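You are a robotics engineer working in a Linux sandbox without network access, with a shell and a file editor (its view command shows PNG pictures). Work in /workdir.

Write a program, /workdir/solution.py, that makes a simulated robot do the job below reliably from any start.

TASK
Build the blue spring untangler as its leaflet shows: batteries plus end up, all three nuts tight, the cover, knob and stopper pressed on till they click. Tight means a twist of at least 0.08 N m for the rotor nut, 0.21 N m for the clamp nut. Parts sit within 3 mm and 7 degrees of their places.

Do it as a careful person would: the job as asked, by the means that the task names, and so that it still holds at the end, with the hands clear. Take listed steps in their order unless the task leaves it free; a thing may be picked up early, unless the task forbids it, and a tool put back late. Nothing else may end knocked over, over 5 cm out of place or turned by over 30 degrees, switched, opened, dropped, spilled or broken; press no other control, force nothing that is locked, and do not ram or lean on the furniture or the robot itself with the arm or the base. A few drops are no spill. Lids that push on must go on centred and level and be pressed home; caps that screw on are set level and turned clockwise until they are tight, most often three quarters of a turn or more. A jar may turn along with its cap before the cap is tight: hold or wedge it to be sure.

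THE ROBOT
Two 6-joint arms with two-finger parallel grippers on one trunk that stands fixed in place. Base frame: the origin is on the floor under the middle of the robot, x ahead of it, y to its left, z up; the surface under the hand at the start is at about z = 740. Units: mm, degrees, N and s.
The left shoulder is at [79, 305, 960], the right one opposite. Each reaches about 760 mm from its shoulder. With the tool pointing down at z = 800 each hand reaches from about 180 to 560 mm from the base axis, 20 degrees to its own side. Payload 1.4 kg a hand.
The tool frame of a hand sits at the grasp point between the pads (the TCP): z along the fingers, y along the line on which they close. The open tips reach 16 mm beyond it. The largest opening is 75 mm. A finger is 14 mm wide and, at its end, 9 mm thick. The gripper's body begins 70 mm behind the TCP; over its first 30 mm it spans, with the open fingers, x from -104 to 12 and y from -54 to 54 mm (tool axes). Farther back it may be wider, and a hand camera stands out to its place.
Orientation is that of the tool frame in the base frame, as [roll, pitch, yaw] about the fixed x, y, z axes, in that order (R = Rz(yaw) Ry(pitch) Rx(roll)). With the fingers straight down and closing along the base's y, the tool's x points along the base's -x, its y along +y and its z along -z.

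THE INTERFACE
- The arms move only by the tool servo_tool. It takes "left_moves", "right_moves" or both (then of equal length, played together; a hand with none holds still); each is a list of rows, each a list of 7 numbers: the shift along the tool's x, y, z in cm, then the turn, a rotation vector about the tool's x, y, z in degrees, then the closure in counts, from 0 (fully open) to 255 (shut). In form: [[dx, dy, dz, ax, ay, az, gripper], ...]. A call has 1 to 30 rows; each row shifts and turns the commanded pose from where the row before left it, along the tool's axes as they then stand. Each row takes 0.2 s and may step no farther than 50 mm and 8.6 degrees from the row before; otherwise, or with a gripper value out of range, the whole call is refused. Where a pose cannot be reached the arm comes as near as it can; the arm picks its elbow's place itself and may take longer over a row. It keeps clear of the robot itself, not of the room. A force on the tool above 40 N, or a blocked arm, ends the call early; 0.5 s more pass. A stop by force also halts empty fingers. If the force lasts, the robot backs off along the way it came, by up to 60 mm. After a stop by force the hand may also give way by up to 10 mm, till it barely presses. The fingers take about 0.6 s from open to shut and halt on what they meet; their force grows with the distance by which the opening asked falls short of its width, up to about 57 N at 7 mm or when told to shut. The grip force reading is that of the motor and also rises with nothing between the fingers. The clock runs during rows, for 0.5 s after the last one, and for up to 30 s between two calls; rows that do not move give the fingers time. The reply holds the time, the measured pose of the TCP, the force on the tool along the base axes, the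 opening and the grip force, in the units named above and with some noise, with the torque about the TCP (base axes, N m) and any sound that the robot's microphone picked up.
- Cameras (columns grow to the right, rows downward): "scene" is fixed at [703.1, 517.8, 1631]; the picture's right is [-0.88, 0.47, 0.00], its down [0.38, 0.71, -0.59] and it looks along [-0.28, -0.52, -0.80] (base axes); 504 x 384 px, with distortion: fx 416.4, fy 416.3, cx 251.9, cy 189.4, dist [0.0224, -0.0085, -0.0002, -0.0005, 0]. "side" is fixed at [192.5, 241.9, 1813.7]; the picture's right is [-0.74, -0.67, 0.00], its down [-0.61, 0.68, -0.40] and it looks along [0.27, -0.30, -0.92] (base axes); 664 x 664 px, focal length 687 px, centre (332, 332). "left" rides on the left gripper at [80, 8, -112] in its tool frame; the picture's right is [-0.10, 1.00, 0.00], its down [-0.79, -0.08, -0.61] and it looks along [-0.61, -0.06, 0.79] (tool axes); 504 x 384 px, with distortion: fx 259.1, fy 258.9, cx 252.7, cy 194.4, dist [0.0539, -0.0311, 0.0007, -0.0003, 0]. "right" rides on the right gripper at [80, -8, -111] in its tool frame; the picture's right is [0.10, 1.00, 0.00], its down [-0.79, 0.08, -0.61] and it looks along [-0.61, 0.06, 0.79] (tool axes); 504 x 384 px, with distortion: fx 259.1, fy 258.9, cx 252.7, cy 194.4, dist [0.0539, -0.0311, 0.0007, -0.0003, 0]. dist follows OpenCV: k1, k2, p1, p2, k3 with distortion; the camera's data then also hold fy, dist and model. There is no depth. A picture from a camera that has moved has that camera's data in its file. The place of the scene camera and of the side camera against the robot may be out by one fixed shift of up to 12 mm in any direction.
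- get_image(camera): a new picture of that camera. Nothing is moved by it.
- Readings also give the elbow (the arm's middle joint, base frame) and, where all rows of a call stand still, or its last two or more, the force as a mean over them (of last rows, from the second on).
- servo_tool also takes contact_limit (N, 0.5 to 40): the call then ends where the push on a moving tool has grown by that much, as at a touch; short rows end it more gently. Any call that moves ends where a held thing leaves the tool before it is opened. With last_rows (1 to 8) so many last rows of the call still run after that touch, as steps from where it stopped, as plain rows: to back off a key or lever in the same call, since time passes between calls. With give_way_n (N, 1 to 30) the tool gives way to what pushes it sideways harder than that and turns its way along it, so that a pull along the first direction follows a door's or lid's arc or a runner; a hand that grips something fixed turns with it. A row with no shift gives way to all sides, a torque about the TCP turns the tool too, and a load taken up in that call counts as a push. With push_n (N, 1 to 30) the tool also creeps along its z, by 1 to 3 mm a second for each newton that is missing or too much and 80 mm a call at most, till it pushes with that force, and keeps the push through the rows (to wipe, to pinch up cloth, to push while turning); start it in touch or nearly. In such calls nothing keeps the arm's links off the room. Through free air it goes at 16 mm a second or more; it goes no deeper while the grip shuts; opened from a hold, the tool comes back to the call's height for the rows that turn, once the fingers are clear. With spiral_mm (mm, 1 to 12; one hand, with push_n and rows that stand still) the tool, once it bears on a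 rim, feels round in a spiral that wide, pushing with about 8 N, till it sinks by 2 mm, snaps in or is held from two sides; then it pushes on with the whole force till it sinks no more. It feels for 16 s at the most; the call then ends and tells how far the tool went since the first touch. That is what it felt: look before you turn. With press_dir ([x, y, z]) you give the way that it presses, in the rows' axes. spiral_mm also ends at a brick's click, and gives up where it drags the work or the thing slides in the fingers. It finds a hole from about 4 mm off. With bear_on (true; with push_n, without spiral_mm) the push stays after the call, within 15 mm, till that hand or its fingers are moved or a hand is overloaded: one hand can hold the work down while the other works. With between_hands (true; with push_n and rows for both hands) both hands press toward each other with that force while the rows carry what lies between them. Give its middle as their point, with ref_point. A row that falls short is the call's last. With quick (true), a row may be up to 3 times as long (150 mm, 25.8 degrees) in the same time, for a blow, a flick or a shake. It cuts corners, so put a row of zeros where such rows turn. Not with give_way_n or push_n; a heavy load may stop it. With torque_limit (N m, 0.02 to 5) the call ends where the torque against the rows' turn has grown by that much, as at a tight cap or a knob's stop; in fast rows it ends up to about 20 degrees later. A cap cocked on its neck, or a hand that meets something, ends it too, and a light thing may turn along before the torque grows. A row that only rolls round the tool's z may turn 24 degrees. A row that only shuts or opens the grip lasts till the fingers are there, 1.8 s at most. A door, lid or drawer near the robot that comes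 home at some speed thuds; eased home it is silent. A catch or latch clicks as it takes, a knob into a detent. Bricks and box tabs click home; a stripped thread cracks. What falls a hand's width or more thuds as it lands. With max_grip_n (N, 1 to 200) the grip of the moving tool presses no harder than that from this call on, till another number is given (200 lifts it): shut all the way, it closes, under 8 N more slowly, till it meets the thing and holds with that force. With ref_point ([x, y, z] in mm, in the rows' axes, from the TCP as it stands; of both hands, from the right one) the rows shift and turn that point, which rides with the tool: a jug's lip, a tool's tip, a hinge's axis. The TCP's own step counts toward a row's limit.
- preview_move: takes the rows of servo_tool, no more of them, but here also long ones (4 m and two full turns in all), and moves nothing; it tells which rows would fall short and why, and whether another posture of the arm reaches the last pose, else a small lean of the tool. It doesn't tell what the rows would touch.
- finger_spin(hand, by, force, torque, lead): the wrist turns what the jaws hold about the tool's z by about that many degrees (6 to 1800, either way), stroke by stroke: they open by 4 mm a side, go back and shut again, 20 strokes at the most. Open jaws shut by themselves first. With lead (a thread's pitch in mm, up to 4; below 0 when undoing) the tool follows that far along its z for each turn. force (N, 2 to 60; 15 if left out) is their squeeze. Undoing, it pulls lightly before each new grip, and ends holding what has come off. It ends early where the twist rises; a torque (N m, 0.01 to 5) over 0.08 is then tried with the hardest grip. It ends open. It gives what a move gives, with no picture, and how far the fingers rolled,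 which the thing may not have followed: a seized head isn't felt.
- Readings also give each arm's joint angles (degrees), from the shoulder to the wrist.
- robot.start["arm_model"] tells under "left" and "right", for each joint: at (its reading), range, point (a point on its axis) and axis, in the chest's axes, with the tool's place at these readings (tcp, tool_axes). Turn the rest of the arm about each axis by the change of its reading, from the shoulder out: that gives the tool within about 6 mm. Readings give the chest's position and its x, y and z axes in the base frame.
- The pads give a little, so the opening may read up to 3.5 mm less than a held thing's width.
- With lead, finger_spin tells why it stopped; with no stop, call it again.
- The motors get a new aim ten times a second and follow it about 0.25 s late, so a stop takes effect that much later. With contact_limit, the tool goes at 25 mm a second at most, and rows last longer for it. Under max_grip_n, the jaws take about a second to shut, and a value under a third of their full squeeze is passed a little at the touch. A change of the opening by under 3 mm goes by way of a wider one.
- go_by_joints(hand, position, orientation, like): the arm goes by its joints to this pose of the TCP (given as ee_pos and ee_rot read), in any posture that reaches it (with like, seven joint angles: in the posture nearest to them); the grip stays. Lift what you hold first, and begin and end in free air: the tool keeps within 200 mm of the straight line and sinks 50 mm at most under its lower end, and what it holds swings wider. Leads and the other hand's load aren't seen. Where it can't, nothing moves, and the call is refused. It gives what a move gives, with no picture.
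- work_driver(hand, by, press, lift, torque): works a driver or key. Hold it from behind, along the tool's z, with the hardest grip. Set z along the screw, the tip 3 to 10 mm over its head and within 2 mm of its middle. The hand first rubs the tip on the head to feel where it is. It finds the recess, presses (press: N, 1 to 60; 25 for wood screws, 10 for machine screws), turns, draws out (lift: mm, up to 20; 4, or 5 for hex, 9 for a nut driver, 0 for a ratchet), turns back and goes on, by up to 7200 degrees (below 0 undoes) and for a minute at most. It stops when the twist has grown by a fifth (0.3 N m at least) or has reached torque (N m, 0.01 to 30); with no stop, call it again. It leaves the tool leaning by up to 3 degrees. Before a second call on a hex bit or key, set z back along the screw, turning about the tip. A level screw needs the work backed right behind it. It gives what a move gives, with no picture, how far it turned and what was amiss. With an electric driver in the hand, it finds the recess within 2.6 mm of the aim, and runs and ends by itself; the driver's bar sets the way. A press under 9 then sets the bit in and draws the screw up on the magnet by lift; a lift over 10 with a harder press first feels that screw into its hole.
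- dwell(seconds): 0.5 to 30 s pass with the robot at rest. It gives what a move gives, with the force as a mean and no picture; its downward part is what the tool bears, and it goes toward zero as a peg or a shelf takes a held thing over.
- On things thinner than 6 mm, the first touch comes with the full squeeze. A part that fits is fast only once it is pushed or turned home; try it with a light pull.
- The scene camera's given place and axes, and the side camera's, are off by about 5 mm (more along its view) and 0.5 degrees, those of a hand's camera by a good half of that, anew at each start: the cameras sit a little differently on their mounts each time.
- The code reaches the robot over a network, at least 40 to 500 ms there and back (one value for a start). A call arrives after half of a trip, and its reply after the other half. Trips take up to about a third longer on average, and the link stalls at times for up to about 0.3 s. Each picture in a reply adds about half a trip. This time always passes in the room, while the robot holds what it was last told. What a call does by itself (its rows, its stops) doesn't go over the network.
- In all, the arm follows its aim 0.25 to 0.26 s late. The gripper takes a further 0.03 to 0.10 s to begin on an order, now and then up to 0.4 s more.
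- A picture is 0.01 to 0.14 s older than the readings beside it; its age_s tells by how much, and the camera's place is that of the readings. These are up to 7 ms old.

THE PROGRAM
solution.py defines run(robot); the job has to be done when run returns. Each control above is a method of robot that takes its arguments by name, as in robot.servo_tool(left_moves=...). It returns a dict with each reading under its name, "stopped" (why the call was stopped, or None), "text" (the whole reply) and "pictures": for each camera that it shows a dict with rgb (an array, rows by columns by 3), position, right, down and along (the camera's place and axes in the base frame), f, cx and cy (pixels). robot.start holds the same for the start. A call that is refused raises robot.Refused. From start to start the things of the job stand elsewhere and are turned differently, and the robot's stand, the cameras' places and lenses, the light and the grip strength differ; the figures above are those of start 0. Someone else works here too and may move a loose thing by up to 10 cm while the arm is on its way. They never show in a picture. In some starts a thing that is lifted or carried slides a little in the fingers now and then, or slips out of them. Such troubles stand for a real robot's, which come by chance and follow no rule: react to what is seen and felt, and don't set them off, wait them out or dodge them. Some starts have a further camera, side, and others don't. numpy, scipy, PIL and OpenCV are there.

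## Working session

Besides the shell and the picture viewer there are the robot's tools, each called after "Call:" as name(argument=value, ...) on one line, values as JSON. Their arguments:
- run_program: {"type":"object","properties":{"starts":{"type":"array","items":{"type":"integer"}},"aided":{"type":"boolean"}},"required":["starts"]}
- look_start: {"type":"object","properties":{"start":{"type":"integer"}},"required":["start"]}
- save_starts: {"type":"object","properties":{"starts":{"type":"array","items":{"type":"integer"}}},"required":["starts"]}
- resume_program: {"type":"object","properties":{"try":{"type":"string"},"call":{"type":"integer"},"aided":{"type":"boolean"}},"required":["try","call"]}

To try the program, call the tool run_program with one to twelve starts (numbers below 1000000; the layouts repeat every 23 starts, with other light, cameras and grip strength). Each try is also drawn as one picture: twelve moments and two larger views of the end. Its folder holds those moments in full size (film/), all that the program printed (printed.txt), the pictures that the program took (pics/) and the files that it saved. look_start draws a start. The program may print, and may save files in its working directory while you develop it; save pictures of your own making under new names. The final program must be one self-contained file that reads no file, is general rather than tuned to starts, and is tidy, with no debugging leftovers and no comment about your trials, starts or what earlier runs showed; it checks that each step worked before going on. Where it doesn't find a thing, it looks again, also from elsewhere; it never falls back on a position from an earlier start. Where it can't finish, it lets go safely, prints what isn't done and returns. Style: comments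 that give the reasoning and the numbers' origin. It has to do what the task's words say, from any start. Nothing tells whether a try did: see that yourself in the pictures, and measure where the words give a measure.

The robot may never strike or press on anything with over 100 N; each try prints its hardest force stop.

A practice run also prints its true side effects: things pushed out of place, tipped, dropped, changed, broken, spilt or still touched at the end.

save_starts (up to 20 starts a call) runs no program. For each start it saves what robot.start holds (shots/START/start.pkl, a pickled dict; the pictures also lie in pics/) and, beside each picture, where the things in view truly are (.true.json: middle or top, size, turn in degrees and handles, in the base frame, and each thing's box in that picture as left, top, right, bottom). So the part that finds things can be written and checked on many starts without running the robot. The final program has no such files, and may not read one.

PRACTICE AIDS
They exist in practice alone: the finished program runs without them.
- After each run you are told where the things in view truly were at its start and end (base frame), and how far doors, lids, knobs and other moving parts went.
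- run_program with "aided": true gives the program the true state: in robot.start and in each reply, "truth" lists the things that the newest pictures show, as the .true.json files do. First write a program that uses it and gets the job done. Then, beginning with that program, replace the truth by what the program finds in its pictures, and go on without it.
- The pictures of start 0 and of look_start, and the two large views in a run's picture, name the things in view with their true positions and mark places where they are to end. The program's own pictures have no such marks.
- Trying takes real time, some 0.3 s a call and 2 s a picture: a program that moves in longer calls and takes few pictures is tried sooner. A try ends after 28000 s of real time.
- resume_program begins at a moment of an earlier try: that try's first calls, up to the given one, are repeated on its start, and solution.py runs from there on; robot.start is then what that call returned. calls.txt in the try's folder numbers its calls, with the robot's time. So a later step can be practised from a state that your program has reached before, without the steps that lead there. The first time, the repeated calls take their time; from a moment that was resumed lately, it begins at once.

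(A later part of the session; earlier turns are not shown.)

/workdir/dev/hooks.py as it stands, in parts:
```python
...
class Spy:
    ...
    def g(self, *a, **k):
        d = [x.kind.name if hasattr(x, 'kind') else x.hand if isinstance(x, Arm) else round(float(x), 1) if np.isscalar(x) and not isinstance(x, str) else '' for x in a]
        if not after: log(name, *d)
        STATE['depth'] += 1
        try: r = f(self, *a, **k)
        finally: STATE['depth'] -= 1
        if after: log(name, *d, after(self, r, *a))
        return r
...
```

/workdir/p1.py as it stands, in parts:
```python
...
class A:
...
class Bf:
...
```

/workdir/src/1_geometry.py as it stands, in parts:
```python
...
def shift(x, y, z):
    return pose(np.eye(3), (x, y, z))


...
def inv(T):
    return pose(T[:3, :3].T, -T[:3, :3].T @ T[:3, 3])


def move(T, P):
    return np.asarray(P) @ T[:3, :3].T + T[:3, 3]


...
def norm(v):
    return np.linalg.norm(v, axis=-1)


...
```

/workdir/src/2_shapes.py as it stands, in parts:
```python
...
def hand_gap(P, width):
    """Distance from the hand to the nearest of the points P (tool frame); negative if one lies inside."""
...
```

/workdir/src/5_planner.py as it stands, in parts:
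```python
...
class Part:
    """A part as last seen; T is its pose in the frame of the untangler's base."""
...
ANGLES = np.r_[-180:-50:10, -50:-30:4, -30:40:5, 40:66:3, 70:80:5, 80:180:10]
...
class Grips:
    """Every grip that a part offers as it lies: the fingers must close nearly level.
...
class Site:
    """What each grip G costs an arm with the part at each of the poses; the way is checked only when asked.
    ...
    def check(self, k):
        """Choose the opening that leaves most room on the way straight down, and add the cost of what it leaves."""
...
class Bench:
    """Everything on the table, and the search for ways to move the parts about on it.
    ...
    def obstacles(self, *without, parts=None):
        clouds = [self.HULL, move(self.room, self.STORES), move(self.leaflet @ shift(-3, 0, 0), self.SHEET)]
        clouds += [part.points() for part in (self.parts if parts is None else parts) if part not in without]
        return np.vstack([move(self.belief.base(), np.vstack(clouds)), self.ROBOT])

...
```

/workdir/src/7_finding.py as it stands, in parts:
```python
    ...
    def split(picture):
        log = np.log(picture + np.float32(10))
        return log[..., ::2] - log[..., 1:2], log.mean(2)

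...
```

```bash
cd /workdir && cat src/8_job.py dev/screw1.py dev/cfg.py dev/run1.py dev/hooks.py
```

```text
# ---------------------------------------------------------------- the job

class Job(Finder):
    """The handling of the parts. missed is where a part was last known before it went missing."""

    def __init__(self, robot):
        super().__init__(robot)
        self.held_width, self.missed, self.upset = 0, None, False

    def lose(self, why):
        self.parts.remove(self.focus)
        self.missed, self.focus, self.holder = self.focus.middle(), None, None
        return Setback(why)

    def take(self, part, carry):
        arm = carry.arm
        part.T = inv(self.belief.base()) @ carry.start
        self.attend(part, (2.5, 2.5, 0.6), np.array([0.5, 0.5, 2]))

        def goal():
            return self.anchor().T @ carry.reach

        arm.opening, arm.sag = carry.opening, np.zeros(6)
        self.come_over(arm, goal())
        for height in (18, 0, 0):
            if not self.look(arm):
                self.failed.append(goal())
                raise self.lose(f'the {part.kind.name} is not where it was')
            if arm.miss(arm.joints(up(height) @ goal()), 0.9) > 1.9:
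                arm.glide(up(height) @ goal(), 2.5 if height else 1.4, upright=0.4 if height else 0.9)
        arm.grip(0, 30)
        if not -4.5 < arm.width - carry.width < 2.5:
            self.failed.append(goal())
            arm.grip(carry.opening)
            raise Setback(f'the fingers did not close right on the {part.kind.name}')
        # the pads centre and square the part; along them it stays as it was
        off = untwist(inv(arm.tool().T) @ goal()) * [1, 0, 1, 0, 1, 0]
        self.holder, self.offset, self.held_width = arm, inv(carry.G), arm.width
        self.belief.reset('part', twist(off), spread((1.5, 0.4, 1.5), (1, 2, 1)))
        arm.glide(up(RISE) @ arm.tool().T, 5)
        self.look(arm)

    def bringing(self, T):
        """The tool pose that puts the held part at T in the base's frame."""
        return self.world(T) @ inv(self.anchor().T) @ self.holder.tool().T

    def carry_over(self, T, height):
        height = self.come_over(self.holder, self.bringing(T), height)
        self.belief.blur('part', spread((1, 0.1, 1), (0.2, 1.5, 0.2)))
        return height

    def watch(self, T, heights):
        """Send the other arm to where it sees the held part at the first of these heights over T, and is clear at all."""
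        arm, watcher = self.holder, self.other(self.holder)
        low = self.focus.kind.points[self.focus.kind.points[:, 2] < 20][::5]
        points = move(self.world(up(heights[0]) @ T), low)
        postures = [arm.joints(up(z) @ self.bringing(T)) for z in heights]
        ray = points.mean(0) - arm.camera(postures[0]).T[:3, 3]
        q = self.vantage(watcher, points, (25, 15, 38), (200, 240, 290, 350), [ray * [1, 1, 0]], postures)[1]
        if q is not None:
            watcher.opening = 75
            self.travel(watcher, q)

    def look_twice(self, last):
        """Pictures from both hands; whether either shows the part in focus."""
        seen, base_seen = self.look(self.other(last)), self.base_seen
        seen = self.look(last) or seen
        if not (base_seen or self.base_seen):
            raise Setback('the base is not where it was')
        return seen

    def align(self, T, within):
        """Bring the held part to T by what both cameras show."""
        arm, kind = self.holder, self.focus.kind
        for attempt in range(4):
            if not self.look_twice(arm):
                raise Setback(f'the {kind.name} is not to be made out in the hand')
            error = untwist(inv(T) @ self.placed())
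            tilt, rim = math.degrees(norm(error[3:5])), abs(error[5]) * kind.radius * (kind.fold in (1, 2))
            if max(norm(error[:2]), abs(error[2]) / 3, tilt, rim * 2) < within * (1 + attempt / 4):
                return
            arm.glide(self.bringing(T), within)

    def height(self, seat):
        return self.placed()[2, 3] - seat[2, 3]

    def bear(self, T, forces, radii=0.0):
        self.holder.bear(self.bringing(T), self.world(T)[:3, 3], forces, radii)

    def insert(self, step, seat):
        """Down into the seat; for a part that clicks or screws, only as far as it goes by itself."""
        arm = self.holder
        under = self.obstacles(self.focus)
        under = under[norm(under[:, :2] - self.world(seat)[:2, 3]) < step.kind.radius - 2]
        clear = under[:, 2].max() - self.world(seat)[2, 3] + 8
        hover, catch = step.depth + 6, up(step.depth - 1) @ seat
        top = self.carry_over(seat, max(RISE, clear))
        self.watch(seat, (hover, 0, top))
        self.align(up(top) @ seat, 3)
        if clear > hover + 5:
            arm.glide(self.bringing(up(clear) @ seat), 1.5)
            self.align(up(clear) @ seat, 1.8)
        caught, arm.heard = step.depth - min(3, 0.55 * step.depth), ''
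        for attempt in range(4):
            arm.glide(self.bringing(up(hover) @ seat), 1.5, 6)
            self.align(up(hover) @ seat, 1.5)
            self.bear(catch, np.r_[np.linspace(0, 2.2, 10), [2.2] * 4], 1.5 * np.sin(np.linspace(0, math.pi, 14)))
            if self.height(seat) > caught:
                self.bear(catch, np.interp(range(54), [0, 30, 48], [0.8, 1.2, 2.5]), np.interp(range(54), [0, 30, 50], [1, 5, 0]))
            self.belief.blur('base', spread((0.5, 0.5, 0), (0, 0, 0.2)))
            if self.height(seat) < caught or step.torque and attempt:
                if step.torque:
                    return self.bear(up(self.height(seat)) @ seat, [2, 3, 4, 4, 4, 4])
                self.bear(seat, [0.5, 1, 1.5, 2, 2, 2])
                if self.height(seat) > 1.5 and not step.click:
                    self.bear(seat, [4] * 18, 3 * np.sin(np.linspace(0, math.pi, 18)))
                if self.height(seat) < 1.5 or step.click:
                    return
        raise Setback(f'the {step.kind.name} does not go in')

    def press(self, seat):
        """Harder and harder, until the click."""
        arm = self.holder
        for force in (4, 7, 10, 14, 18, 22):
            if arm.heard:
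                return
            self.bear(seat, [force - 2, force - 1, force, force, force])
        if not arm.heard:
            raise Setback(f'the {self.focus.kind.name} does not click')

    def let_go(self, opening):
        arm = self.holder
        arm.sag = np.zeros(6)
        arm.send([arm.q])
        self.placed()
        self.attend(self.focus, (1.2, 1.2, 2), np.array([2, 2, 3]))
        arm.grip(opening)
        self.withdraw(arm)

    def set_down(self, T, opening):
        arm = self.holder
        self.carry_over(T, RISE)
        self.look(arm)
        arm.glide(up(6) @ self.bringing(T), 2)
        self.bear(T, [0.5, 1, 1, 1])
        self.let_go(opening)
        self.focus = None

    def put_away(self):
        """Set the held part down on a free spot, with the grip as it is."""
        arm, part = self.holder, self.focus
        self.withdraw(arm)
        self.look(arm)
        G, obstacles = inv(self.anchor().T) @ arm.tool().T, self.obstacles(part)
        rest = max(part.kind.rests, key=lambda rest: rest[2, :3] @ self.placed()[2, :3])
        poses = [self.world(spot) @ Rz(yaw) @ rest for spot in self.spots(part, obstacles) for yaw in range(0, 360, 15)]
        site = Site(arm, part.kind, poses, G[None], np.array([arm.width]), obstacles)
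        k = np.argmin(site.cost)
        self.set_down(inv(self.belief.base()) @ poses[k], min(arm.width + 14, 75))

    def seated(self, step, seat, arm):
        """Whether pictures from both hands show the part in its place."""
        if not self.look_twice(arm):
            raise self.lose(f'the {step.kind.name} is not to be seen in its place')
        error = untwist(inv(seat) @ self.placed())
        turned = abs(wrap(math.degrees(error[5]), 360 / step.kind.fold)) if step.kind.fold in (1, 2) else 0
        return norm(error[:2]) < 4 and abs(error[2]) < 2.5 and lean(self.placed()) < 5.5 and turned < 6

    def shift_aside(self, part, carry):
        if carry is None:
            raise Setback(f'no grip on the {part.kind.name}')
        end = inv(self.belief.base()) @ carry.end
        self.take(part, carry)
        self.set_down(end, carry.release)

    def advance(self, step):
        """One carry on the way to this step."""
        def near_seat(part):
            return norm((part.T - step.seat)[:3, 3] * [1, 1, 0.4]) < 10

        part = min((part for part in self.parts if part.kind is step.kind and not part.fitted),
                   key=lambda part: lean(part.T) // 30 - 9 * near_seat(part))
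        part = part if near_seat(part) else self.inspect(part)
        other, carry, final = self.plan(part, step)
        if not final:
            return self.shift_aside(other, carry)
        seat, arm = inv(self.belief.base()) @ carry.end, carry.arm
        self.take(part, carry)
        self.insert(step, seat)
        if step.click:
            self.press(seat)
        self.let_go(carry.release)
        if step.torque:
            step.part = part
            arm = self.screw(step)
        if not self.seated(step, seat, arm):
            step.part = None
            raise Setback(f'the {part.kind.name} does not sit right')
        part.T = shift(*part.T[:2, 3], seat[2, 3]) @ Rz(bearing(part.T[:, 0]))
        part.fitted, step.part, self.focus = True, part, None

    def clear_hands(self):
        for arm in sorted(self.arms, key=lambda arm: arm is self.holder):
            arm.take_aim()
            if arm is self.holder and arm.width < self.held_width - 3:
                print(self.lose(f'the {self.focus.kind.name} has slipped from the fingers'))
            if arm is self.holder:
                self.put_away()
            self.park(arm)
        self.focus = None

    def recover(self):
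        """With the hands empty and clear, see where the base and any missing part have got to."""
        self.clear_hands()
        before, T = self.belief.base(), self.spot_base(self.robot.get_image(camera='scene')['pictures']['scene'])
        if T is not None and norm(untwist(inv(before) @ T) * [1, 1, 1, 0, 0, 300]) > 25:
            self.belief.reset('base', T, spread((15, 15, 0), (0, 0, 2)))
            self.rebase(before)
            self.visit(BASE.points(40), (55,), (400,), [])
        if self.missing():
            self.search([], self.missed)

    def persist(self, task, done, tries):
        """Repeat a task until it is done, clearing up after each setback."""
        for _ in range(tries):
            try:
                if self.upset:
                    self.recover()
                    self.upset = False
                if done():
                    return True
                task()
            except Setback as setback:
                print(setback)
                self.upset = True
        return done()

    def make_room(self):
        part = self.inspect(self.hemmed_in())
        self.shift_aside(part, self.aside(part, self.obstacles(part)))

    def do(self, step):
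        if not self.persist(lambda: self.advance(step), lambda: step.part and step.part.fitted, 9):
            raise Hopeless(f'the {step.kind.name} would not go in')

    def build(self):
        self.survey()
        self.persist(self.make_room, lambda: not self.hemmed_in(), 4)
        for step in self.steps:
            self.do(step)

def screw(self, step):
    arm, G, opening, first, last = self.wrench(step)
    part, seat = step.part, self.seat(step)
    log('wrench', arm.hand, first, last, opening, G[:3, 3], round(math.degrees(math.asin(G[2, 0]))))
    turns = np.linspace(first, last, (first - last) // 5 + 1)
    def spot(): return self.world(shift(*self.placed()[:3, 3]))
    def way(t=turns): return arm.joints(spot() @ Rz(t) @ G)
    self.attend(part, (0.7, 0.7, 2), np.array([1, 1, 15]))
    arm.opening, arm.sag = opening, np.zeros(6)
    self.come_over(arm, spot() @ Rz(first) @ G)
    if not self.look_twice(arm): raise self.lose('nut gone')
    arm.glide(spot() @ Rz(first) @ G, 1.5, upright=0.9)
    low, heights = 0, []
    for stroke in range(26):
        arm.grip(0, 10)
        push = arm.sag + arm.straining([0, 0, -1.5], self.anchor().T[:3, 3])
        w = way(); lead = np.abs(arm.STICK) * np.tanh(np.diff(w, axis=0) / 0.1)
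        rows = list(w[1:] + push + lead * 0.8)
        half = len(rows) // 2
        for piece in (rows[:half], rows[half:]):
            arm.send(piece + [piece[-1]] * 2); self.felt(arm, seat)
        arm.grip(opening)
        self.attend(part, (0.5, 0.5, 1), np.array([1, 1, 25]))
        self.belief.blur('base', spread((0.5, 0.5, 0), (0, 0, 0.4)))
        back = way()[::-1]
        arm.settle(back[-1], 2, arm.shaken(back, [1.4] * (len(back) - 1)), upright=0.9)
        self.look_twice(arm)
        log('  room', where(self.room))
        heights.append(self.height(seat))
        if arm.miss(way()[0], 0.9) > 1.8: arm.glide(spot() @ Rz(first) @ G, 1.5, upright=0.9)
        if len(heights) > 5 and heights[-1] < 3 and np.mean(heights[-6:-3]) - np.mean(heights[-3:]) < 0.25: break
    arm.grip(0, 200); self.felt(arm, seat)
    t = first - np.arange(1, 17) * 0.6
    w = way(t); push = arm.sag + arm.straining([0, 0, -1.5], self.anchor().T[:3, 3]); t0 = None
    for q in w:
        arm.send([q + push] * 3); self.felt(arm, seat)
        tq = arm.reply[arm.hand + '_ft_torque'][2]; t0 = tq if t0 is None else t0
        if arm.heard and 'crack' in arm.heard or abs(tq - t0) > STATE['ramp']: break
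    arm.send([arm.q]); arm.grip(opening)
    self.attend(part, (0.5, 0.5, 1), np.array([1, 1, 25]))
    self.belief.blur('base', spread((1, 1, 0), (0, 0, 1)))
    self.withdraw(arm)
    return arm
Job.screw = screw

LIMIT, FAILS = 1500, 3
def WHICH(start): return range(4, 11) if start in (46, 48, 57, 53, 62, 64) else (10, 12, 13, 14, 15, 16, 9, 11)

def run(robot):
    robot = Spy(robot); job = Job(robot); STATE['limit'] = LIMIT; fails = []
    start = int(os.getcwd().split('start')[-1].split('_')[0]); STATE['ramp'] = 1.2 if start % 2 else 0.45
    do, recover = job.do, job.recover
    def do2(step):
        k = job.steps.index(step)
        if k not in WHICH(start): return
        del job.do, job.recover; save(job, step.kind.name.replace(' ', '_')); job.do, job.recover = do2, recover2
        log('STEP', k, step.kind.name, f'cpu {time.process_time():.0f}'); do(step)
    def recover2():
        fails.append(1)
        if len(fails) > FAILS: raise Hopeless('too many')
        recover()
    job.do, job.recover = do2, recover2
    try: job.build(); job.clear_hands(); print('ALL DONE')
    except Exception as e:
        log(traceback.format_exc()[-900:]); print(repr(e))
    del job.do, job.recover; save(job, 'end')
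    import resource
    print('cpu', round(time.process_time()), STATE['calls'], STATE['pics'], 'MB', resource.getrusage(0).ru_maxrss // 1024)


# ================================================================ development only
import pickle, time, os, traceback, sys
np.set_printoptions(precision=1, suppress=True, linewidth=200)
LOG = open('log.txt', 'a', buffering=1)
STATE = dict(calls=0, pics=0, job=None, t=0, depth=0, truth={})
def log(*a): print(f"{STATE['calls']:4d} {STATE['t']:5.0f}s" + ' ' * STATE['depth'], *a, file=LOG)
_init = Setback.__init__
def setback_init(self, *a): _init(self, *a); log('SETBACK', *a)
Setback.__init__ = setback_init
def six(x): return np.r_[x[:3], np.degrees(x[3:])]
def where(T): return f"{T[:3, 3]} lean {lean(T):.1f} yaw {bearing(T[:, 0]):.1f}"
class Spy:
    def __init__(s, robot): s.r, s.start, s.Refused = robot, robot.start, robot.Refused
    def __getattr__(s, name):
        def call(**k):
            try: r = getattr(s.r, name)(**k)
            except s.r.Refused as e:
                log('REFUSED', name, e); raise
            STATE['calls'] += 1; STATE['t'] = r.get('time_s', STATE['t']); STATE['pics'] += name == 'get_image'
            if name == 'get_image': STATE['seen'] = r.get('truth')
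            keys = set(k for k in r)
            extra = [l for l in r['text'].split('\n') if l.split(':')[0] not in keys and l.strip() and name != 'get_image']
            if extra or r.get('stopped'): log('  text:', r.get('stopped'), extra)
            if STATE['t'] > STATE.get('limit', 1e9): raise TimeoutError('time limit')
            for k2 in r:
                if k2 not in s.start and 'mean' not in k2 and 'stops so far' not in k2 and k2 not in ('truth', 'taken') and 'allow' not in k2: log('  key:', k2, r[k2])
            return r
        return call
def overlay(view, mesh, T, others, name, k=3):
    uv = view.pixel(move(T, mesh.V)); lo = np.clip(uv.min(0) - 25, 0, view.size - 30).astype(int); hi = np.clip(uv.max(0) + 25, lo + 30, view.size).astype(int)
    k = int(np.clip(520 // (hi - lo).max(), 1, 5))
    im = cv2.resize((255 * (view.rgb[lo[1]:hi[1], lo[0]:hi[0]] / 255.) ** .7).astype('uint8'), None, fx=k, fy=k, interpolation=cv2.INTER_CUBIC)[..., ::-1].copy()
    e = Edges(view, mesh, T, others, 2.5)
    for (u, v), o in zip(view.pixel(move(T, e.P)) - lo, e.sign == 0): cv2.circle(im, (int(((u + .5) * k - .5) * 16), int(((v + .5) * k - .5) * 16)), 11, (0, 255, 0) if o else (0, 0, 255), -1, cv2.LINE_AA, 4)
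    os.makedirs('fits', exist_ok=True); cv2.imwrite(f'fits/{name}.jpg', im[::-1, ::-1], [cv2.IMWRITE_JPEG_QUALITY, 92])
_observe = Workshop.observe
def observe(self, view, mesh, anchor, others, *a, **k):
    before = (view.arm.camera(view.q).inv() @ anchor()); sd = six(np.sqrt(np.diag(self.belief.doubt(before)))); scene = Scene(union(others).at(inv(view.arm.camera(view.q).T)))
    fit = _observe(self, view, mesh, anchor, others, *a, **k)
    name = 'base' if len(mesh.V) > 600 else 'fingers' if mesh.tone[0] < 0 else 'part'
    if fit.count:
        log(f"  {view.arm.hand[0]} {name} {'ok ' if fit.good else 'BAD'} sh {fit.share:.2f} pr {fit.proof:.2f} n {fit.count} d {norm(fit.T[:3, 3]):.0f} dx {six(untwist(inv(before.T) @ fit.T))} sd {sd}" + (f" -> {where(self.placed())}" + told(self, self.focus) if name == 'part' else ''))
        if name == 'part' or not fit.good or STATE['pics'] < 10: overlay(view, mesh, fit.T, scene, f"{STATE['calls']:04d}_{name}")
    if name != 'fingers':
        with open('views.pkl', 'ab') as f: pickle.dump((STATE['calls'], STATE['pics'], view.arm.hand, name, fit.good, inv(self.belief.base()) @ view.T, self.focus and (self.focus.kind.name, self.focus.T, bool(self.holder)), view.arm.width, view.q), f)
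    return fit
Workshop.observe = observe
def traced(cls, name, after=None):
    f = getattr(cls, name)
    def g(self, *a, **k):
        d = [x.kind.name if hasattr(x, 'kind') else x.hand if isinstance(x, Arm) else round(float(x), 1) if np.isscalar(x) and not isinstance(x, str) else '' for x in a]
        if not after: log(name, *d)
        STATE['depth'] += 1
        try: r = f(self, *a, **k)
        finally: STATE['depth'] -= 1
        if after: log(name, *d, after(self, r, *a))
        return r
    setattr(cls, name, g)
def carry_text(c):
    if c is None: return 'NONE'
    T = c.start @ c.G; U = c.end @ c.G; f = lambda T: f"{bearing(-T[:3, 0]):.0f}/{math.degrees(math.asin(-T[2, 0])):.0f}"
    return f"{c.arm.hand} cost {c.cost:.0f} {f(T)}>{f(U)} open {c.opening:.0f}/{c.release:.0f} tcp {c.G[:3, 3]}"
for n in ('inspect', 'take', 'insert', 'align', 'press', 'let_go', 'watch', 'calibrate', 'screw', 'survey', 'recover', 'set_down', 'check', 'search', 'do', 'seated', 'shift_aside', 'put_away', 'make_room'):
    if hasattr(Job, n): traced(Job, n)
traced(Job, 'plan', lambda s, r, *a: f"{r[0].kind.name} {carry_text(r[1])} final {r[2]} cpu {time.process_time():.0f}")
for n in ('bear',): traced(Job, n, lambda s, r, *a: f"{where(s.placed())} w {s.holder.width} F {s.holder.reply[s.holder.hand + '_wrist_force']}")
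traced(Job, 'travel', lambda s, r, arm, q, *a: f"{q} miss {arm.miss(q):.1f}")
traced(Job, 'park', lambda *a: '')
traced(Arm, 'grip', lambda s, r, *a: f"w {s.width} force {s.reply[s.hand + '_grasp_force']}")
_settle = Arm.settle
def settle(self, q, *a, **k):
    c = STATE['calls']; _settle(self, q, *a, **k); log(f"  settle calls {STATE['calls'] - c} miss {self.miss(q):.1f} sag {np.round(self.sag * 10)}")
Arm.settle = settle
KN = {'battery cell': CELL, 'beater peg': PEG, 'spacer ring': SPACER, 'beater rotor': ROTOR, 'untangler drum': DRUM, 'outlet chute': SLIDE, 'spring cup': BIN, 'drum plate': PLATE, 'feed hopper': HOPPER, 'battery cover': COVER, 'speed knob': DIAL, 'rotor nut': ROTOR_NUT, 'clamp nut': CLAMP_NUT}
KINDS_BY_NAME = {k.name: k for k in (*KN.values(), STOPPER)}
def true_pose(t):
    k = KN[t['name']]; R = Rz(t['yaw'] + (0 if k is CLAMP_NUT else 90))
    if t['tilt'] > 10: return shift(*t['centre'][:2], 740) @ R @ k.rests[1]
    return shift(*t['centre'][:2], t['foot_top_z'][0]) @ R
def true_base(B): return shift(535.4 if B[0, 3] < 560 else 585.4, round((B[1, 3] - 54.5) / 50) * 50 + 54.5, 740)
def told(job, part):
    seen = [t for t in STATE.get('seen') or [] if KN.get(t['name']) is part.kind]
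    if not seen: return ''
    TB = inv(true_base(job.belief.base())); t = min(seen, key=lambda t: norm(move(TB, t['centre']) - part.middle()))
    return f" | err {part.middle() - move(TB, t['centre'])} true tilt {t['tilt']} yaw {wrap(t['yaw'] + 90):.0f}"
_prepare = Finder.prepare
def prepare(self, v):
    with open('survey.pkl', 'ab') as f: pickle.dump((STATE['pics'], v.arm.hand, inv(self.belief.base()) @ v.T, v.arm.tool().T, v.T, self.belief.base()), f)
    return _prepare(self, v)
Finder.prepare = prepare
_prove = Finder.prove
def prove(self, *a):
    score, part = _prove(self, *a)
    if score > .42: log(f'  prove {part.kind.name} {score:.2f} {where(part.T)}' + told(self, part))
    return score, part
Finder.prove = prove
def felt(self, arm, seat):
    r, h = arm.reply, arm.hand; lag = backward(arm.side, arm.aim) - arm.q; x = untwist(arm.aim @ inv(forward(arm.side, arm.q)))
    log(f"  felt w {arm.width} grip {r[h + '_grasp_force']} F {r[h + '_wrist_force']} tq {r[h + '_ft_torque']} {[r[k] for k in r if 'mean' in k and h in k]} lag {np.round(lag * 100)} turn {math.degrees(x[5]):.2f} z {self.height(seat):.1f}")
Job.felt = felt
class Saver(pickle.Pickler):
    def persistent_id(s, o):
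        if isinstance(o, Spy): return 'robot'
        if isinstance(o, Kind): return o.name
        if isinstance(o, type) and o.__name__ in globals() and globals()[o.__name__] is o and o.__module__ == Job.__module__: return 'class ' + o.__name__
def save(job, tag):
    with open(f"state_{STATE['calls']:04d}_{tag}.pkl", 'wb') as f: Saver(f).dump((job, STATE['calls']))
def load(path, robot):
    class Loader(pickle.Unpickler):
        def persistent_load(s, p): return robot if p == 'robot' else globals()[p[6:]] if p.startswith('class ') else KINDS_BY_NAME[p]
    job, STATE['calls'] = Loader(open(path, 'rb')).load(); return job
```

```bash
cd /workdir && cat p1.py p3.py lib.py ed.py lg.sh build.sh; cat dev/run2.py
```

```text
import sys,time,pickle
for f in ('1_geometry','2_shapes','5_planner'): exec(open(f'src/{f}.py').read())
np.set_printoptions(precision=1,suppress=True,linewidth=170)
L=pickle.load(open('layouts.pkl','rb'))
KN={'battery cell':CELL,'beater peg':PEG,'spacer ring':SPACER,'beater rotor':ROTOR,'untangler drum':DRUM,'outlet chute':SLIDE,'spring cup':BIN,'drum plate':PLATE,'feed hopper':HOPPER,'battery cover':COVER,'speed knob':DIAL,'rotor nut':ROTOR_NUT,'clamp nut':CLAMP_NUT}
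def true_base(s):
    x,y=L[s][0][:2,3];return shift(535.4 if x<560 else 585.4,round((y-8-54.5)/50)*50+54.5,740)
def true_pose(t):
    k=KN[t['name']];R=Rz(t['yaw']+(0 if k is CLAMP_NUT else 90))
    if t['tilt']>10: return shift(*t['centre'][:2],740)@R@k.rests[1]
    return shift(*t['centre'][:2],t['foot_top_z'][0])@R
class A:
    def __init__(s,side): s.side=side
    def joints(s,T): return backward(s.side,T)
class Bf:
    def __init__(s,B): s.B=B
    def base(s): return s.B
def desc(c):
    T=c.start@c.G;U=c.end@c.G;f=lambda T:f"{bearing(-T[:3,0]+T[:3,2]*0):.0f}/{math.degrees(math.asin(-T[2,0])):.0f}"
    return f"{'LR'[c.arm.side<0]} {c.cost:.0f} {f(T)}>{f(U)}"
if __name__=='__main__':
  for s in [int(a) for a in sys.argv[1:]] or range(23):
    B=true_base(s);b=Bench(Bf(B),[A(1),A(-1)]);t0=time.time()
    b.parts=[Part(KN[t['name']],inv(B)@true_pose(t)) for t in L[s][1]];b.parts.append(Part(STOPPER,shift(-250,-400,0)));out=[]
    def do(p,c):
        p.T=inv(B)@c.end
        if lean(p.T)<10: p.T=shift(*p.T[:2,3],0)@Rz(bearing(p.T[:,0]))
    for k in range(4):
        p=b.hemmed_in()
        if p is None: break
        c=b.aside(p,b.obstacles(p));out.append(f'early {p.kind.name} '+(desc(c) if c else 'NONE'))
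        if c is None: break
        do(p,c)
    for st in b.steps:
        p=min([p for p in b.parts if p.kind is st.kind and not p.fitted],key=lambda p:lean(p.T));txt=[]
        for k in range(5):
            o,c,final=b.plan(p,st)
            if c is None: txt.append(f'NONE at {p.T[:2,3]} r={min(norm((B@p.T)[:2,3]-shoulder(x)[:2]) for x in (1,-1)):.0f}');break
            txt.append(('' if o is p else o.kind.name+' ')+desc(c)+('' if np.allclose(c.G,c.reach) else ' skew%.0f'%np.degrees(norm(untwist(inv(c.G)@c.reach)[3:]))));do(o,c)
            if final: break
        p.T=b.seat(st);p.fitted=True;st.part=p
        if len(txt)>1 or c is None or c.cost>12: out.append(f"{st.kind.name}: "+' | '.join(txt))
    print(s,B[:2,3],f'{time.time()-t0:.0f}s','; '.join(out),flush=True)
exec(open('p1.py').read().split("if __name__")[0])
for B in [shift(x,y,740) for x,y in ((535.4,-145.5),(535.4,4.5),(535.4,254.5),(585.4,-95.5),(585.4,54.5))]:
    b=Bench(Bf(B),[A(1),A(-1)]);out=[]
    for st in b.steps:
        g=Grips(st.kind,np.eye(4));ob=b.obstacles();r=[]
        for arm in b.arms:
            turns=symmetries(st.kind) if st.kind.fold else np.array([0])
            best=(np.inf,'')
            for t in turns:
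                site=Site(arm,st.kind,B@st.seat@Rz(t),g.G,g.width,ob);rows,c=site.cheapest(g.cost)
                if rows and c[0]<best[0]:
                    T=site.tools[site.slot[0,rows[0]]];best=(c[0],f"{bearing(-T[:3,0]):.0f}/{math.degrees(math.asin(-T[2,0])):.0f}")
            r.append(f"{best[0]:.0f}@{best[1]}")
        p=Part(st.kind,st.seat);st.part=p;b.parts.append(p)
        if st.torque:
            try: arm,G,o,f,l=b.wrench(st);r.append(f"[W {'LR'[arm.side<0]} {f}>{l} tilt {-math.degrees(math.asin(G[2,0])):.0f} o{o:.0f}]")
            except Setback: r.append('[NO WRENCH]')
        p.fitted=True;out.append(st.kind.name[:7]+' '+' '.join(r))
    print(B[:2,3],round(time.process_time()),'; '.join(out),flush=True)
import glob,json,pickle,sys
for f in sorted(glob.glob('/workdir/src/*.py')): exec(open(f).read())
np.set_printoptions(precision=1,suppress=True,linewidth=200)
def loads(path):
    out=[]
    with open(path,'rb') as f:
        while True:
            try: out.append(pickle.load(f))
            except EOFError: return out
def pictures(run):
    return sorted(glob.glob(f'/workdir/runs/{run}/pics/*.png'))
def picture(path):
    d=json.load(open(path[:-4]+'.json')); d['rgb']=cv2.imread(path)[...,::-1].copy(); return d
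def records(run):
    """per picture: dict(view with .place, call, hand, focus, width, q)"""
    P=[p for p in pictures(run) if not p.split('/')[-1].startswith('000')]; out={}
    for call,pic,hand,name,good,place,focus,width,q in loads(f'/workdir/runs/{run}/views.pkl'):
        out[pic]=dict(call=call,pic=pic,hand=hand,place=place,focus=focus,width=width,q=q,path=P[pic-1],good=good,name=name)
    return [out[k] for k in sorted(out)]
def viewof(r):
    v=View(picture(r['path'])); v.place=r['place']; v.T=up(740)@v.place; return v
def lens(run,hand):
    d=picture(f'/workdir/runs/{run}/pics/000_{hand}.png'); return None
def crop(v,mesh,T,S=260,pad=8,others=None,both=True):
    uv=v.pixel(move(T,mesh.V));c=(uv.min(0)+uv.max(0))/2;r=np.ptp(uv,axis=0).max()/2+pad;k=S/2/r
    M=np.array([[-k,0,S/2+k*c[0]],[0,-k,S/2+k*c[1]]]);im=cv2.warpAffine((255*(v.rgb/255.)**.65).astype('uint8')[...,::-1].copy(),M,(S,S),flags=cv2.INTER_CUBIC);o=im.copy()
    e=Edges(v,mesh,T,others,1.5)
    for p,w in zip(v.pixel(move(T,e.P))@M[:,:2].T+M[:,2],e.sign): cv2.circle(o,tuple((p*16).astype(int)),12,(0,255,0) if w==0 else (0,0,255),-1,cv2.LINE_AA,4)
    return np.hstack([im,o]) if both else o
def sheet(ims,n):
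    ims=ims+[ims[0]*0]*(-len(ims)%n);cv2.imwrite('/workdir/v/a.png',np.vstack([np.hstack(ims[i:i+n]) for i in range(0,len(ims),n)]))
LENS={'left':pose(np.c_[[-.10,1,0],[-.79,-.08,-.61],[-.61,-.06,.79]],[80,8,-112]),'right':pose(np.c_[[.10,1,0],[-.79,.08,-.61],[-.61,.06,.79]],[80,-8,-111])}
for h in LENS:
    u,_,w=np.linalg.svd(LENS[h][:3,:3]); LENS[h][:3,:3]=u@w
def state(path):
    class Loader(pickle.Unpickler):
        def persistent_load(s,p): return None if p=='robot' else globals()[p[6:]] if p.startswith('class ') else {k.name:k for k in globals().values() if isinstance(k,Kind)}[p]
    return Loader(open(path,'rb')).load()[0]
def sub(path, old, new, count=1):
    import glob
    path=glob.glob(f'/workdir/src/{path}*')[0] if len(path)<3 else path
    s=open(path).read(); assert old in s, (path, old[:70]); open(path,'w').write(s.replace(old,new,count))
def between(path, a, b, new):
    import glob
    path=glob.glob(f'/workdir/src/{path}*')[0] if len(path)<3 else path
    s=open(path).read(); i=s.index(a); j=s.index(b,i) if b else len(s); open(path,'w').write(s[:i]+new+s[j:])
#!/bin/sh
# lg.sh run from to [extra grep -v]
awk -v a=$2 -v b=$3 '$1+0>=a && $1+0<=b || $1+0==0' runs/$1/log.txt | grep -v "base ok\|fingers ok\|stops so far\|~~~\|^    \|${4:-zzzz}" | sed -e 's/sd \[[^]]*\]//' -e 's/  */ /g' | cut -c1-190
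#!/bin/sh
# ./build.sh [dev files...]
cd /workdir; cat src/*.py "$@" > solution.py; python3 -c "import ast;ast.parse(open('solution.py').read())"
def run(robot):
    job = Job(robot); rng = np.random.default_rng(0); D = []; B = np.abs(Arm.STICK)
    for arm in job.arms: arm.send([job.parking(arm)])
    def both(ways, tag):
        rows = {}
        for arm, way in zip(job.arms, ways):
            rows[arm.hand + '_moves'] = []
            for q in way:
                T = forward(arm.side, q); x = untwist(inv(arm.aim) @ T); arm.aim = T
                rows[arm.hand + '_moves'].append(np.r_[x[:3] / 10, np.degrees(x[3:])].tolist() + [0])
        r = robot.servo_tool(**rows)
        for arm in job.arms: arm.note(r)
        D.append((tag, np.array(ways), np.array([arm.q for arm in job.arms]), r['stopped']))
    for p, q0 in enumerate(([35, 42, 56, 42, 13, 28], [35, 25, 85, 45, -20, -40], [35, 0, 122, 40, 0, 5])):
        Q = np.array([np.array(q0) * [s, 1, 1, 1, 1, 1] for s in (1, -1)], float)
        for arm, q in zip(job.arms, Q): arm.send([q])
        x = np.zeros((2, 6)); sg = np.ones((2, 6))
        for k in range(60):
            flip = (rng.random((2, 6)) < .15) | (x * sg > 3); sg = np.where(flip, -sg, sg)
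            x = x + sg * rng.choice([0, .15, .3, .3, .6, 1.5], (2, 6))
            both((Q + x * B)[:, None], (p, 'step'))
        for name, amps, per in (('a', Arm.DYING, 1), ('b', list(np.linspace(2.8, .9, 14)) + [0], 1), ('c', list(np.repeat(np.linspace(1.6, .7, 8), 2)) + [0], 2))[:3]:
            for k in range(7):
                g = Q + rng.uniform(-1, 1, (2, 6)) * B
                both(np.array([g + Arm.STICK * a * (-1) ** (i // per) for i, a in enumerate(amps)]).transpose(1, 0, 2), (p, name))
    pickle.dump(D, open('D.pkl', 'wb'))
```

View /workdir/start0/pics/000_side.png

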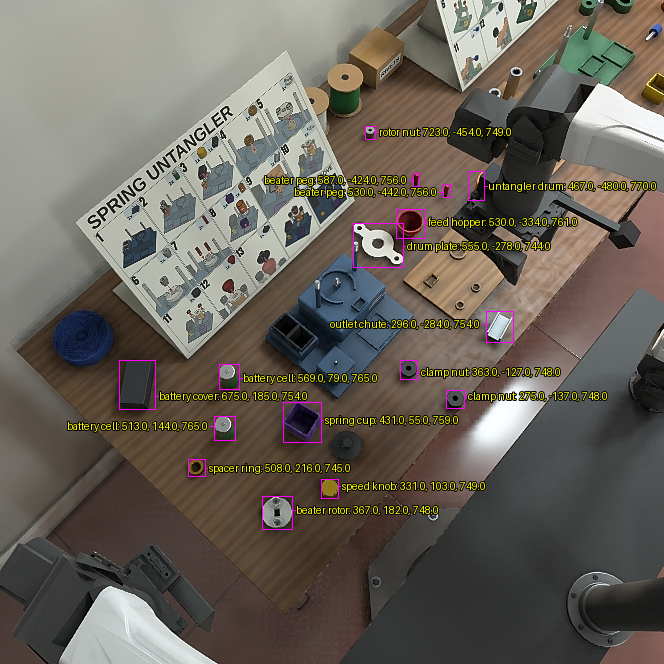

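```bash
cd /workdir && cat > d4.py <<'E'
exec(open('p1.py').read().split("if __name__")[0])
B=shift(535.4,54.5,740)
b=Bench(Bf(B),[A(1),A(-1)])
for st in b.steps[:4]:
    p=Part(st.kind,st.seat);st.part=p;b.parts.append(p);p.fitted=True
st=b.steps[4];g=Grips(st.kind,np.eye(4));ob=b.obstacles()
site=Site(b.arms[0],st.kind,B@st.seat,g.G,g.width,ob)
o=np.argsort(site.cost[site.slot[0]]+g.cost)[:14]
for i in o:
    k=site.slot[0,i];c=site.cost[k];T=site.tools[k];site.check(k)
    P=move(inv(T),ob)
    own=move(inv(T),move(B@st.seat,st.kind.points))
    print(g.key[i],ANGLES[g.key[i]%100],g.G[i][:3,3],round(c,1),round(g.cost[i],1),site.cost[k],site.opening[k],hand_gap(P,28),hand_gap(own,27.6))
E
timeout 200 python3 d4.py
```

```text
33029 25 [-1.7  1.  20. ] 0.3 1.5 inf 0.0 -15.347152355391131 2.1250505981083627
34029 25 [-1.9  0.7 20. ] 0.3 1.5 inf 0.0 -12.354930208315409 2.1111358074922357
32029 25 [-1.5  1.3 20. ] 0.3 1.5 inf 0.0 -15.987533096975426 2.1445220323265524
35029 25 [-2.   0.3 20. ] 0.3 1.5 inf 0.0 -9.129992701071728 2.102784283165068
31029 25 [-1.3  1.5 20. ] 0.3 1.5 inf 0.0 -13.555948505580886 2.1445220323265524
29 25 [-2.  0. 20.] 0.3 1.5 inf 0.0 -5.851980585922888 2.099999999999998
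30029 25 [-1.   1.7 20. ] 0.3 1.5 inf 0.0 -9.46198166807028 2.125050598108306
1029 25 [-2.  -0.3 20. ] 0.4 1.5 inf 0.0 -9.11632326790891 2.1027842831650467
33030 30 [-2.6  1.5 20. ] 0.4 1.6 inf 0.0 -14.098601563355771 2.1250505981083627
34030 30 [-2.8  1.  20. ] 0.4 1.6 inf 0.0 -10.55850117257853 2.1111358074922357
32030 30 [-2.3  1.9 20. ] 0.5 1.6 inf 0.0 -17.239639751114282 2.1445220323265524
35030 30 [-3.   0.5 20. ] 0.5 1.6 inf 0.0 -6.743075054974554 2.102784283165068
31030 30 [-1.9  2.3 20. ] 0.5 1.6 inf 0.0 -17.631269075510772 2.1445220323265524
30 30 [-3.  0. 20.] 0.5 1.6 inf 0.0 -2.8648563267453824 2.099999999999998
```

```bash
cd /workdir && cat > d4.py <<'E'
exec(open('p1.py').read().split("if __name__")[0])
B=shift(535.4,54.5,740)
b=Bench(Bf(B),[A(1),A(-1)])
for st in b.steps[:4]:
    p=Part(st.kind,st.seat);st.part=p;b.parts.append(p);p.fitted=True
st=b.steps[4];g=Grips(st.kind,np.eye(4));ob=b.obstacles()
site=Site(b.arms[0],st.kind,B@st.seat,g.G,g.width,ob)
for i in np.flatnonzero((g.key//100==0)|(g.key//100==350)|(g.key//100==270)):
    k=site.slot[0,i];c=site.cost[k];T=site.tools[k];site.check(k)
    P=move(inv(T),ob)
    own=move(inv(T),move(B@st.seat,st.kind.points))
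    d=np.array([hand_gap(p[None].copy(),28) for p in P[norm(P)<150][::3]]);w=move(inv(B)@T,P[norm(P)<150][::3][np.argmin(d)])
    if np.isfinite(c): print(g.key[i],ANGLES[g.key[i]%100],g.G[i][:3,3],round(c,1),round(g.cost[i],1),site.cost[k],site.opening[k],round(hand_gap(P,28),1),w)
E
timeout 300 python3 d4.py; grep -h "" runs/015_*/printed.txt | head -70
```

```text
28 20 [-1.  0. 20.] 1.1 1.5 inf 0.0 -8.2 [ -3.8  45.  141.1]
29 25 [-2.  0. 20.] 0.3 1.5 inf 0.0 -5.9 [ -3.8  45.  141.1]
30 30 [-3.  0. 20.] 0.5 1.6 inf 0.0 -2.9 [ -2.7 -42.3 141.1]
31 35 [-4.  0. 20.] 0.8 1.6 inf 0.0 0.7 [ -3.8  45.  141.1]
32 40 [-5.  0. 19.] 1.1 1.4 inf 0.0 2.2 [ -0.   41.2 131.7]
33 43 [-6.  0. 19.] 1.3 1.5 inf 0.0 2.2 [ -0.   41.2 134.8]
34 46 [-7.  0. 19.] 1.6 1.7 inf 0.0 2.2 [ -1.5 -41.5 130.7]
35 49 [-7.  0. 18.] 1.9 1.4 inf 0.0 2.2 [ 0.  17.4 55.9]
36 52 [-8.  0. 18.] 2.2 1.5 inf 0.0 2.3 [ -1.5  41.5 139.4]
37 55 [-8.  0. 17.] 2.5 1.4 inf 0.0 2.2 [ 0.3 22.6 55.9]
38 58 [-9.  0. 17.] 2.8 1.5 inf 0.0 2.3 [  0.2 -16.4  55.9]
39 61 [-9.  0. 16.] 3.2 1.4 inf 0.0 1.6 [ -7.5 -26.9  63.5]
40 64 [-10.   0.  16.] 3.5 1.6 inf 0.0 1.3 [-10.6  25.   62.9]
41 70 [-10.   0.  15.] 4.3 1.7 inf 0.0 0.7 [-12.3  24.4  62.9]
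42 75 [-11.   0.  13.] 10.6 1.3 inf 0.0 -1.0 [-12.3 -24.4  62.9]
27029 25 [ 0.  2. 20.] 3.0 1.5 inf 0.0 -3.8 [ -1.5  41.5 141.1]
27030 30 [ 0.  3. 20.] 1.6 1.6 inf 0.0 -11.3 [  1.5  41.5 139.2]
27031 35 [ 0.  4. 20.] 1.3 1.6 inf 0.0 -18.7 [  1.5  41.5 139.2]
27032 40 [ 0.  5. 19.] 1.4 1.4 inf 0.0 -22.6 [ -3.5  46.5 141.1]
27033 43 [ 0.  6. 19.] 1.7 1.5 inf 0.0 -22.8 [ -3.5  46.5 141.1]
27034 46 [ 0.  7. 19.] 2.0 1.7 inf 0.0 -21.8 [  2.7  47.7 141.1]
27035 49 [ 0.  7. 18.] 2.3 1.4 inf 0.0 -21.4 [ -1.5  48.5 141.1]
27036 52 [ 0.  8. 18.] 2.6 1.5 inf 0.0 -19.3 [ -3.5  46.5 141.1]
27037 55 [ 0.  8. 17.] 3.0 1.4 inf 0.0 -18.3 [  2.7  47.7 141.1]
27038 58 [ 0.  9. 17.] 3.4 1.5 inf 0.0 -15.6 [ -1.5  48.5 141.1]
27039 61 [ 0.  9. 16.] 3.8 1.4 inf 0.0 -14.1 [ -1.5  48.5 141.1]
27040 64 [ 0. 10. 16.] 4.3 1.6 inf 0.0 -10.9 [  2.7  47.7 141.1]
27041 70 [ 0. 10. 15.] 5.4 1.7 inf 0.0 -6.2 [  2.7  47.7 141.1]
27042 75 [ 0. 11. 13.] 12.2 1.3 inf 0.0 -5.9 [ -8.  122.2  62.9]
35028 20 [-1.   0.2 20. ] 0.8 1.5 inf 0.0 -10.9 [ -3.5  46.5 141.1]
35029 25 [-2.   0.3 20. ] 0.3 1.5 inf 0.0 -9.1 [ -1.5  48.5 141.1]
35030 30 [-3.   0.5 20. ] 0.5 1.6 inf 0.0 -6.7 [ -3.8  45.  141.1]
35031 35 [-3.9  0.7 20. ] 0.7 1.6 inf 0.0 -3.7 [ -3.5  46.5 141.1]
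35032 40 [-4.9  0.9 19. ] 1.0 1.4 inf 0.0 -0.9 [ -3.5  46.5 141.1]
35033 43 [-5.9  1.  19. ] 1.3 1.5 inf 0.0 1.6 [  0.   41.2 128.7]
35034 46 [-6.9  1.2 19. ] 1.5 1.7 inf 0.0 1.6 [  0.   41.2 125.4]
35035 49 [-6.9  1.2 18. ] 1.8 1.4 inf 0.0 1.6 [ -0.   41.2 131.7]
35036 52 [-7.9  1.4 18. ] 2.0 1.5 inf 0.0 1.6 [ -0.   41.2 134.8]
35037 55 [-7.9  1.4 17. ] 2.3 1.4 inf 0.0 1.6 [ -1.5  41.5 139.4]
35038 58 [-8.9  1.6 17. ] 2.7 1.5 inf 0.0 1.5 [ -2.7  42.3 134.6]
35039 61 [-8.9  1.6 16. ] 3.0 1.4 inf 0.0 0.8 [-6.2 26.5 62.9]
35040 64 [-9.8  1.7 16. ] 3.4 1.6 inf 0.0 0.7 [-7.3 26.3 62.9]
35041 70 [-9.8  1.7 15. ] 4.1 1.7 inf 0.0 0.6 [-12.3 -24.4  62.9]
35042 75 [-10.8   1.9  13. ] 10.4 1.3 inf 0.0 -0.9 [-18.4 -20.8  63.5]
```

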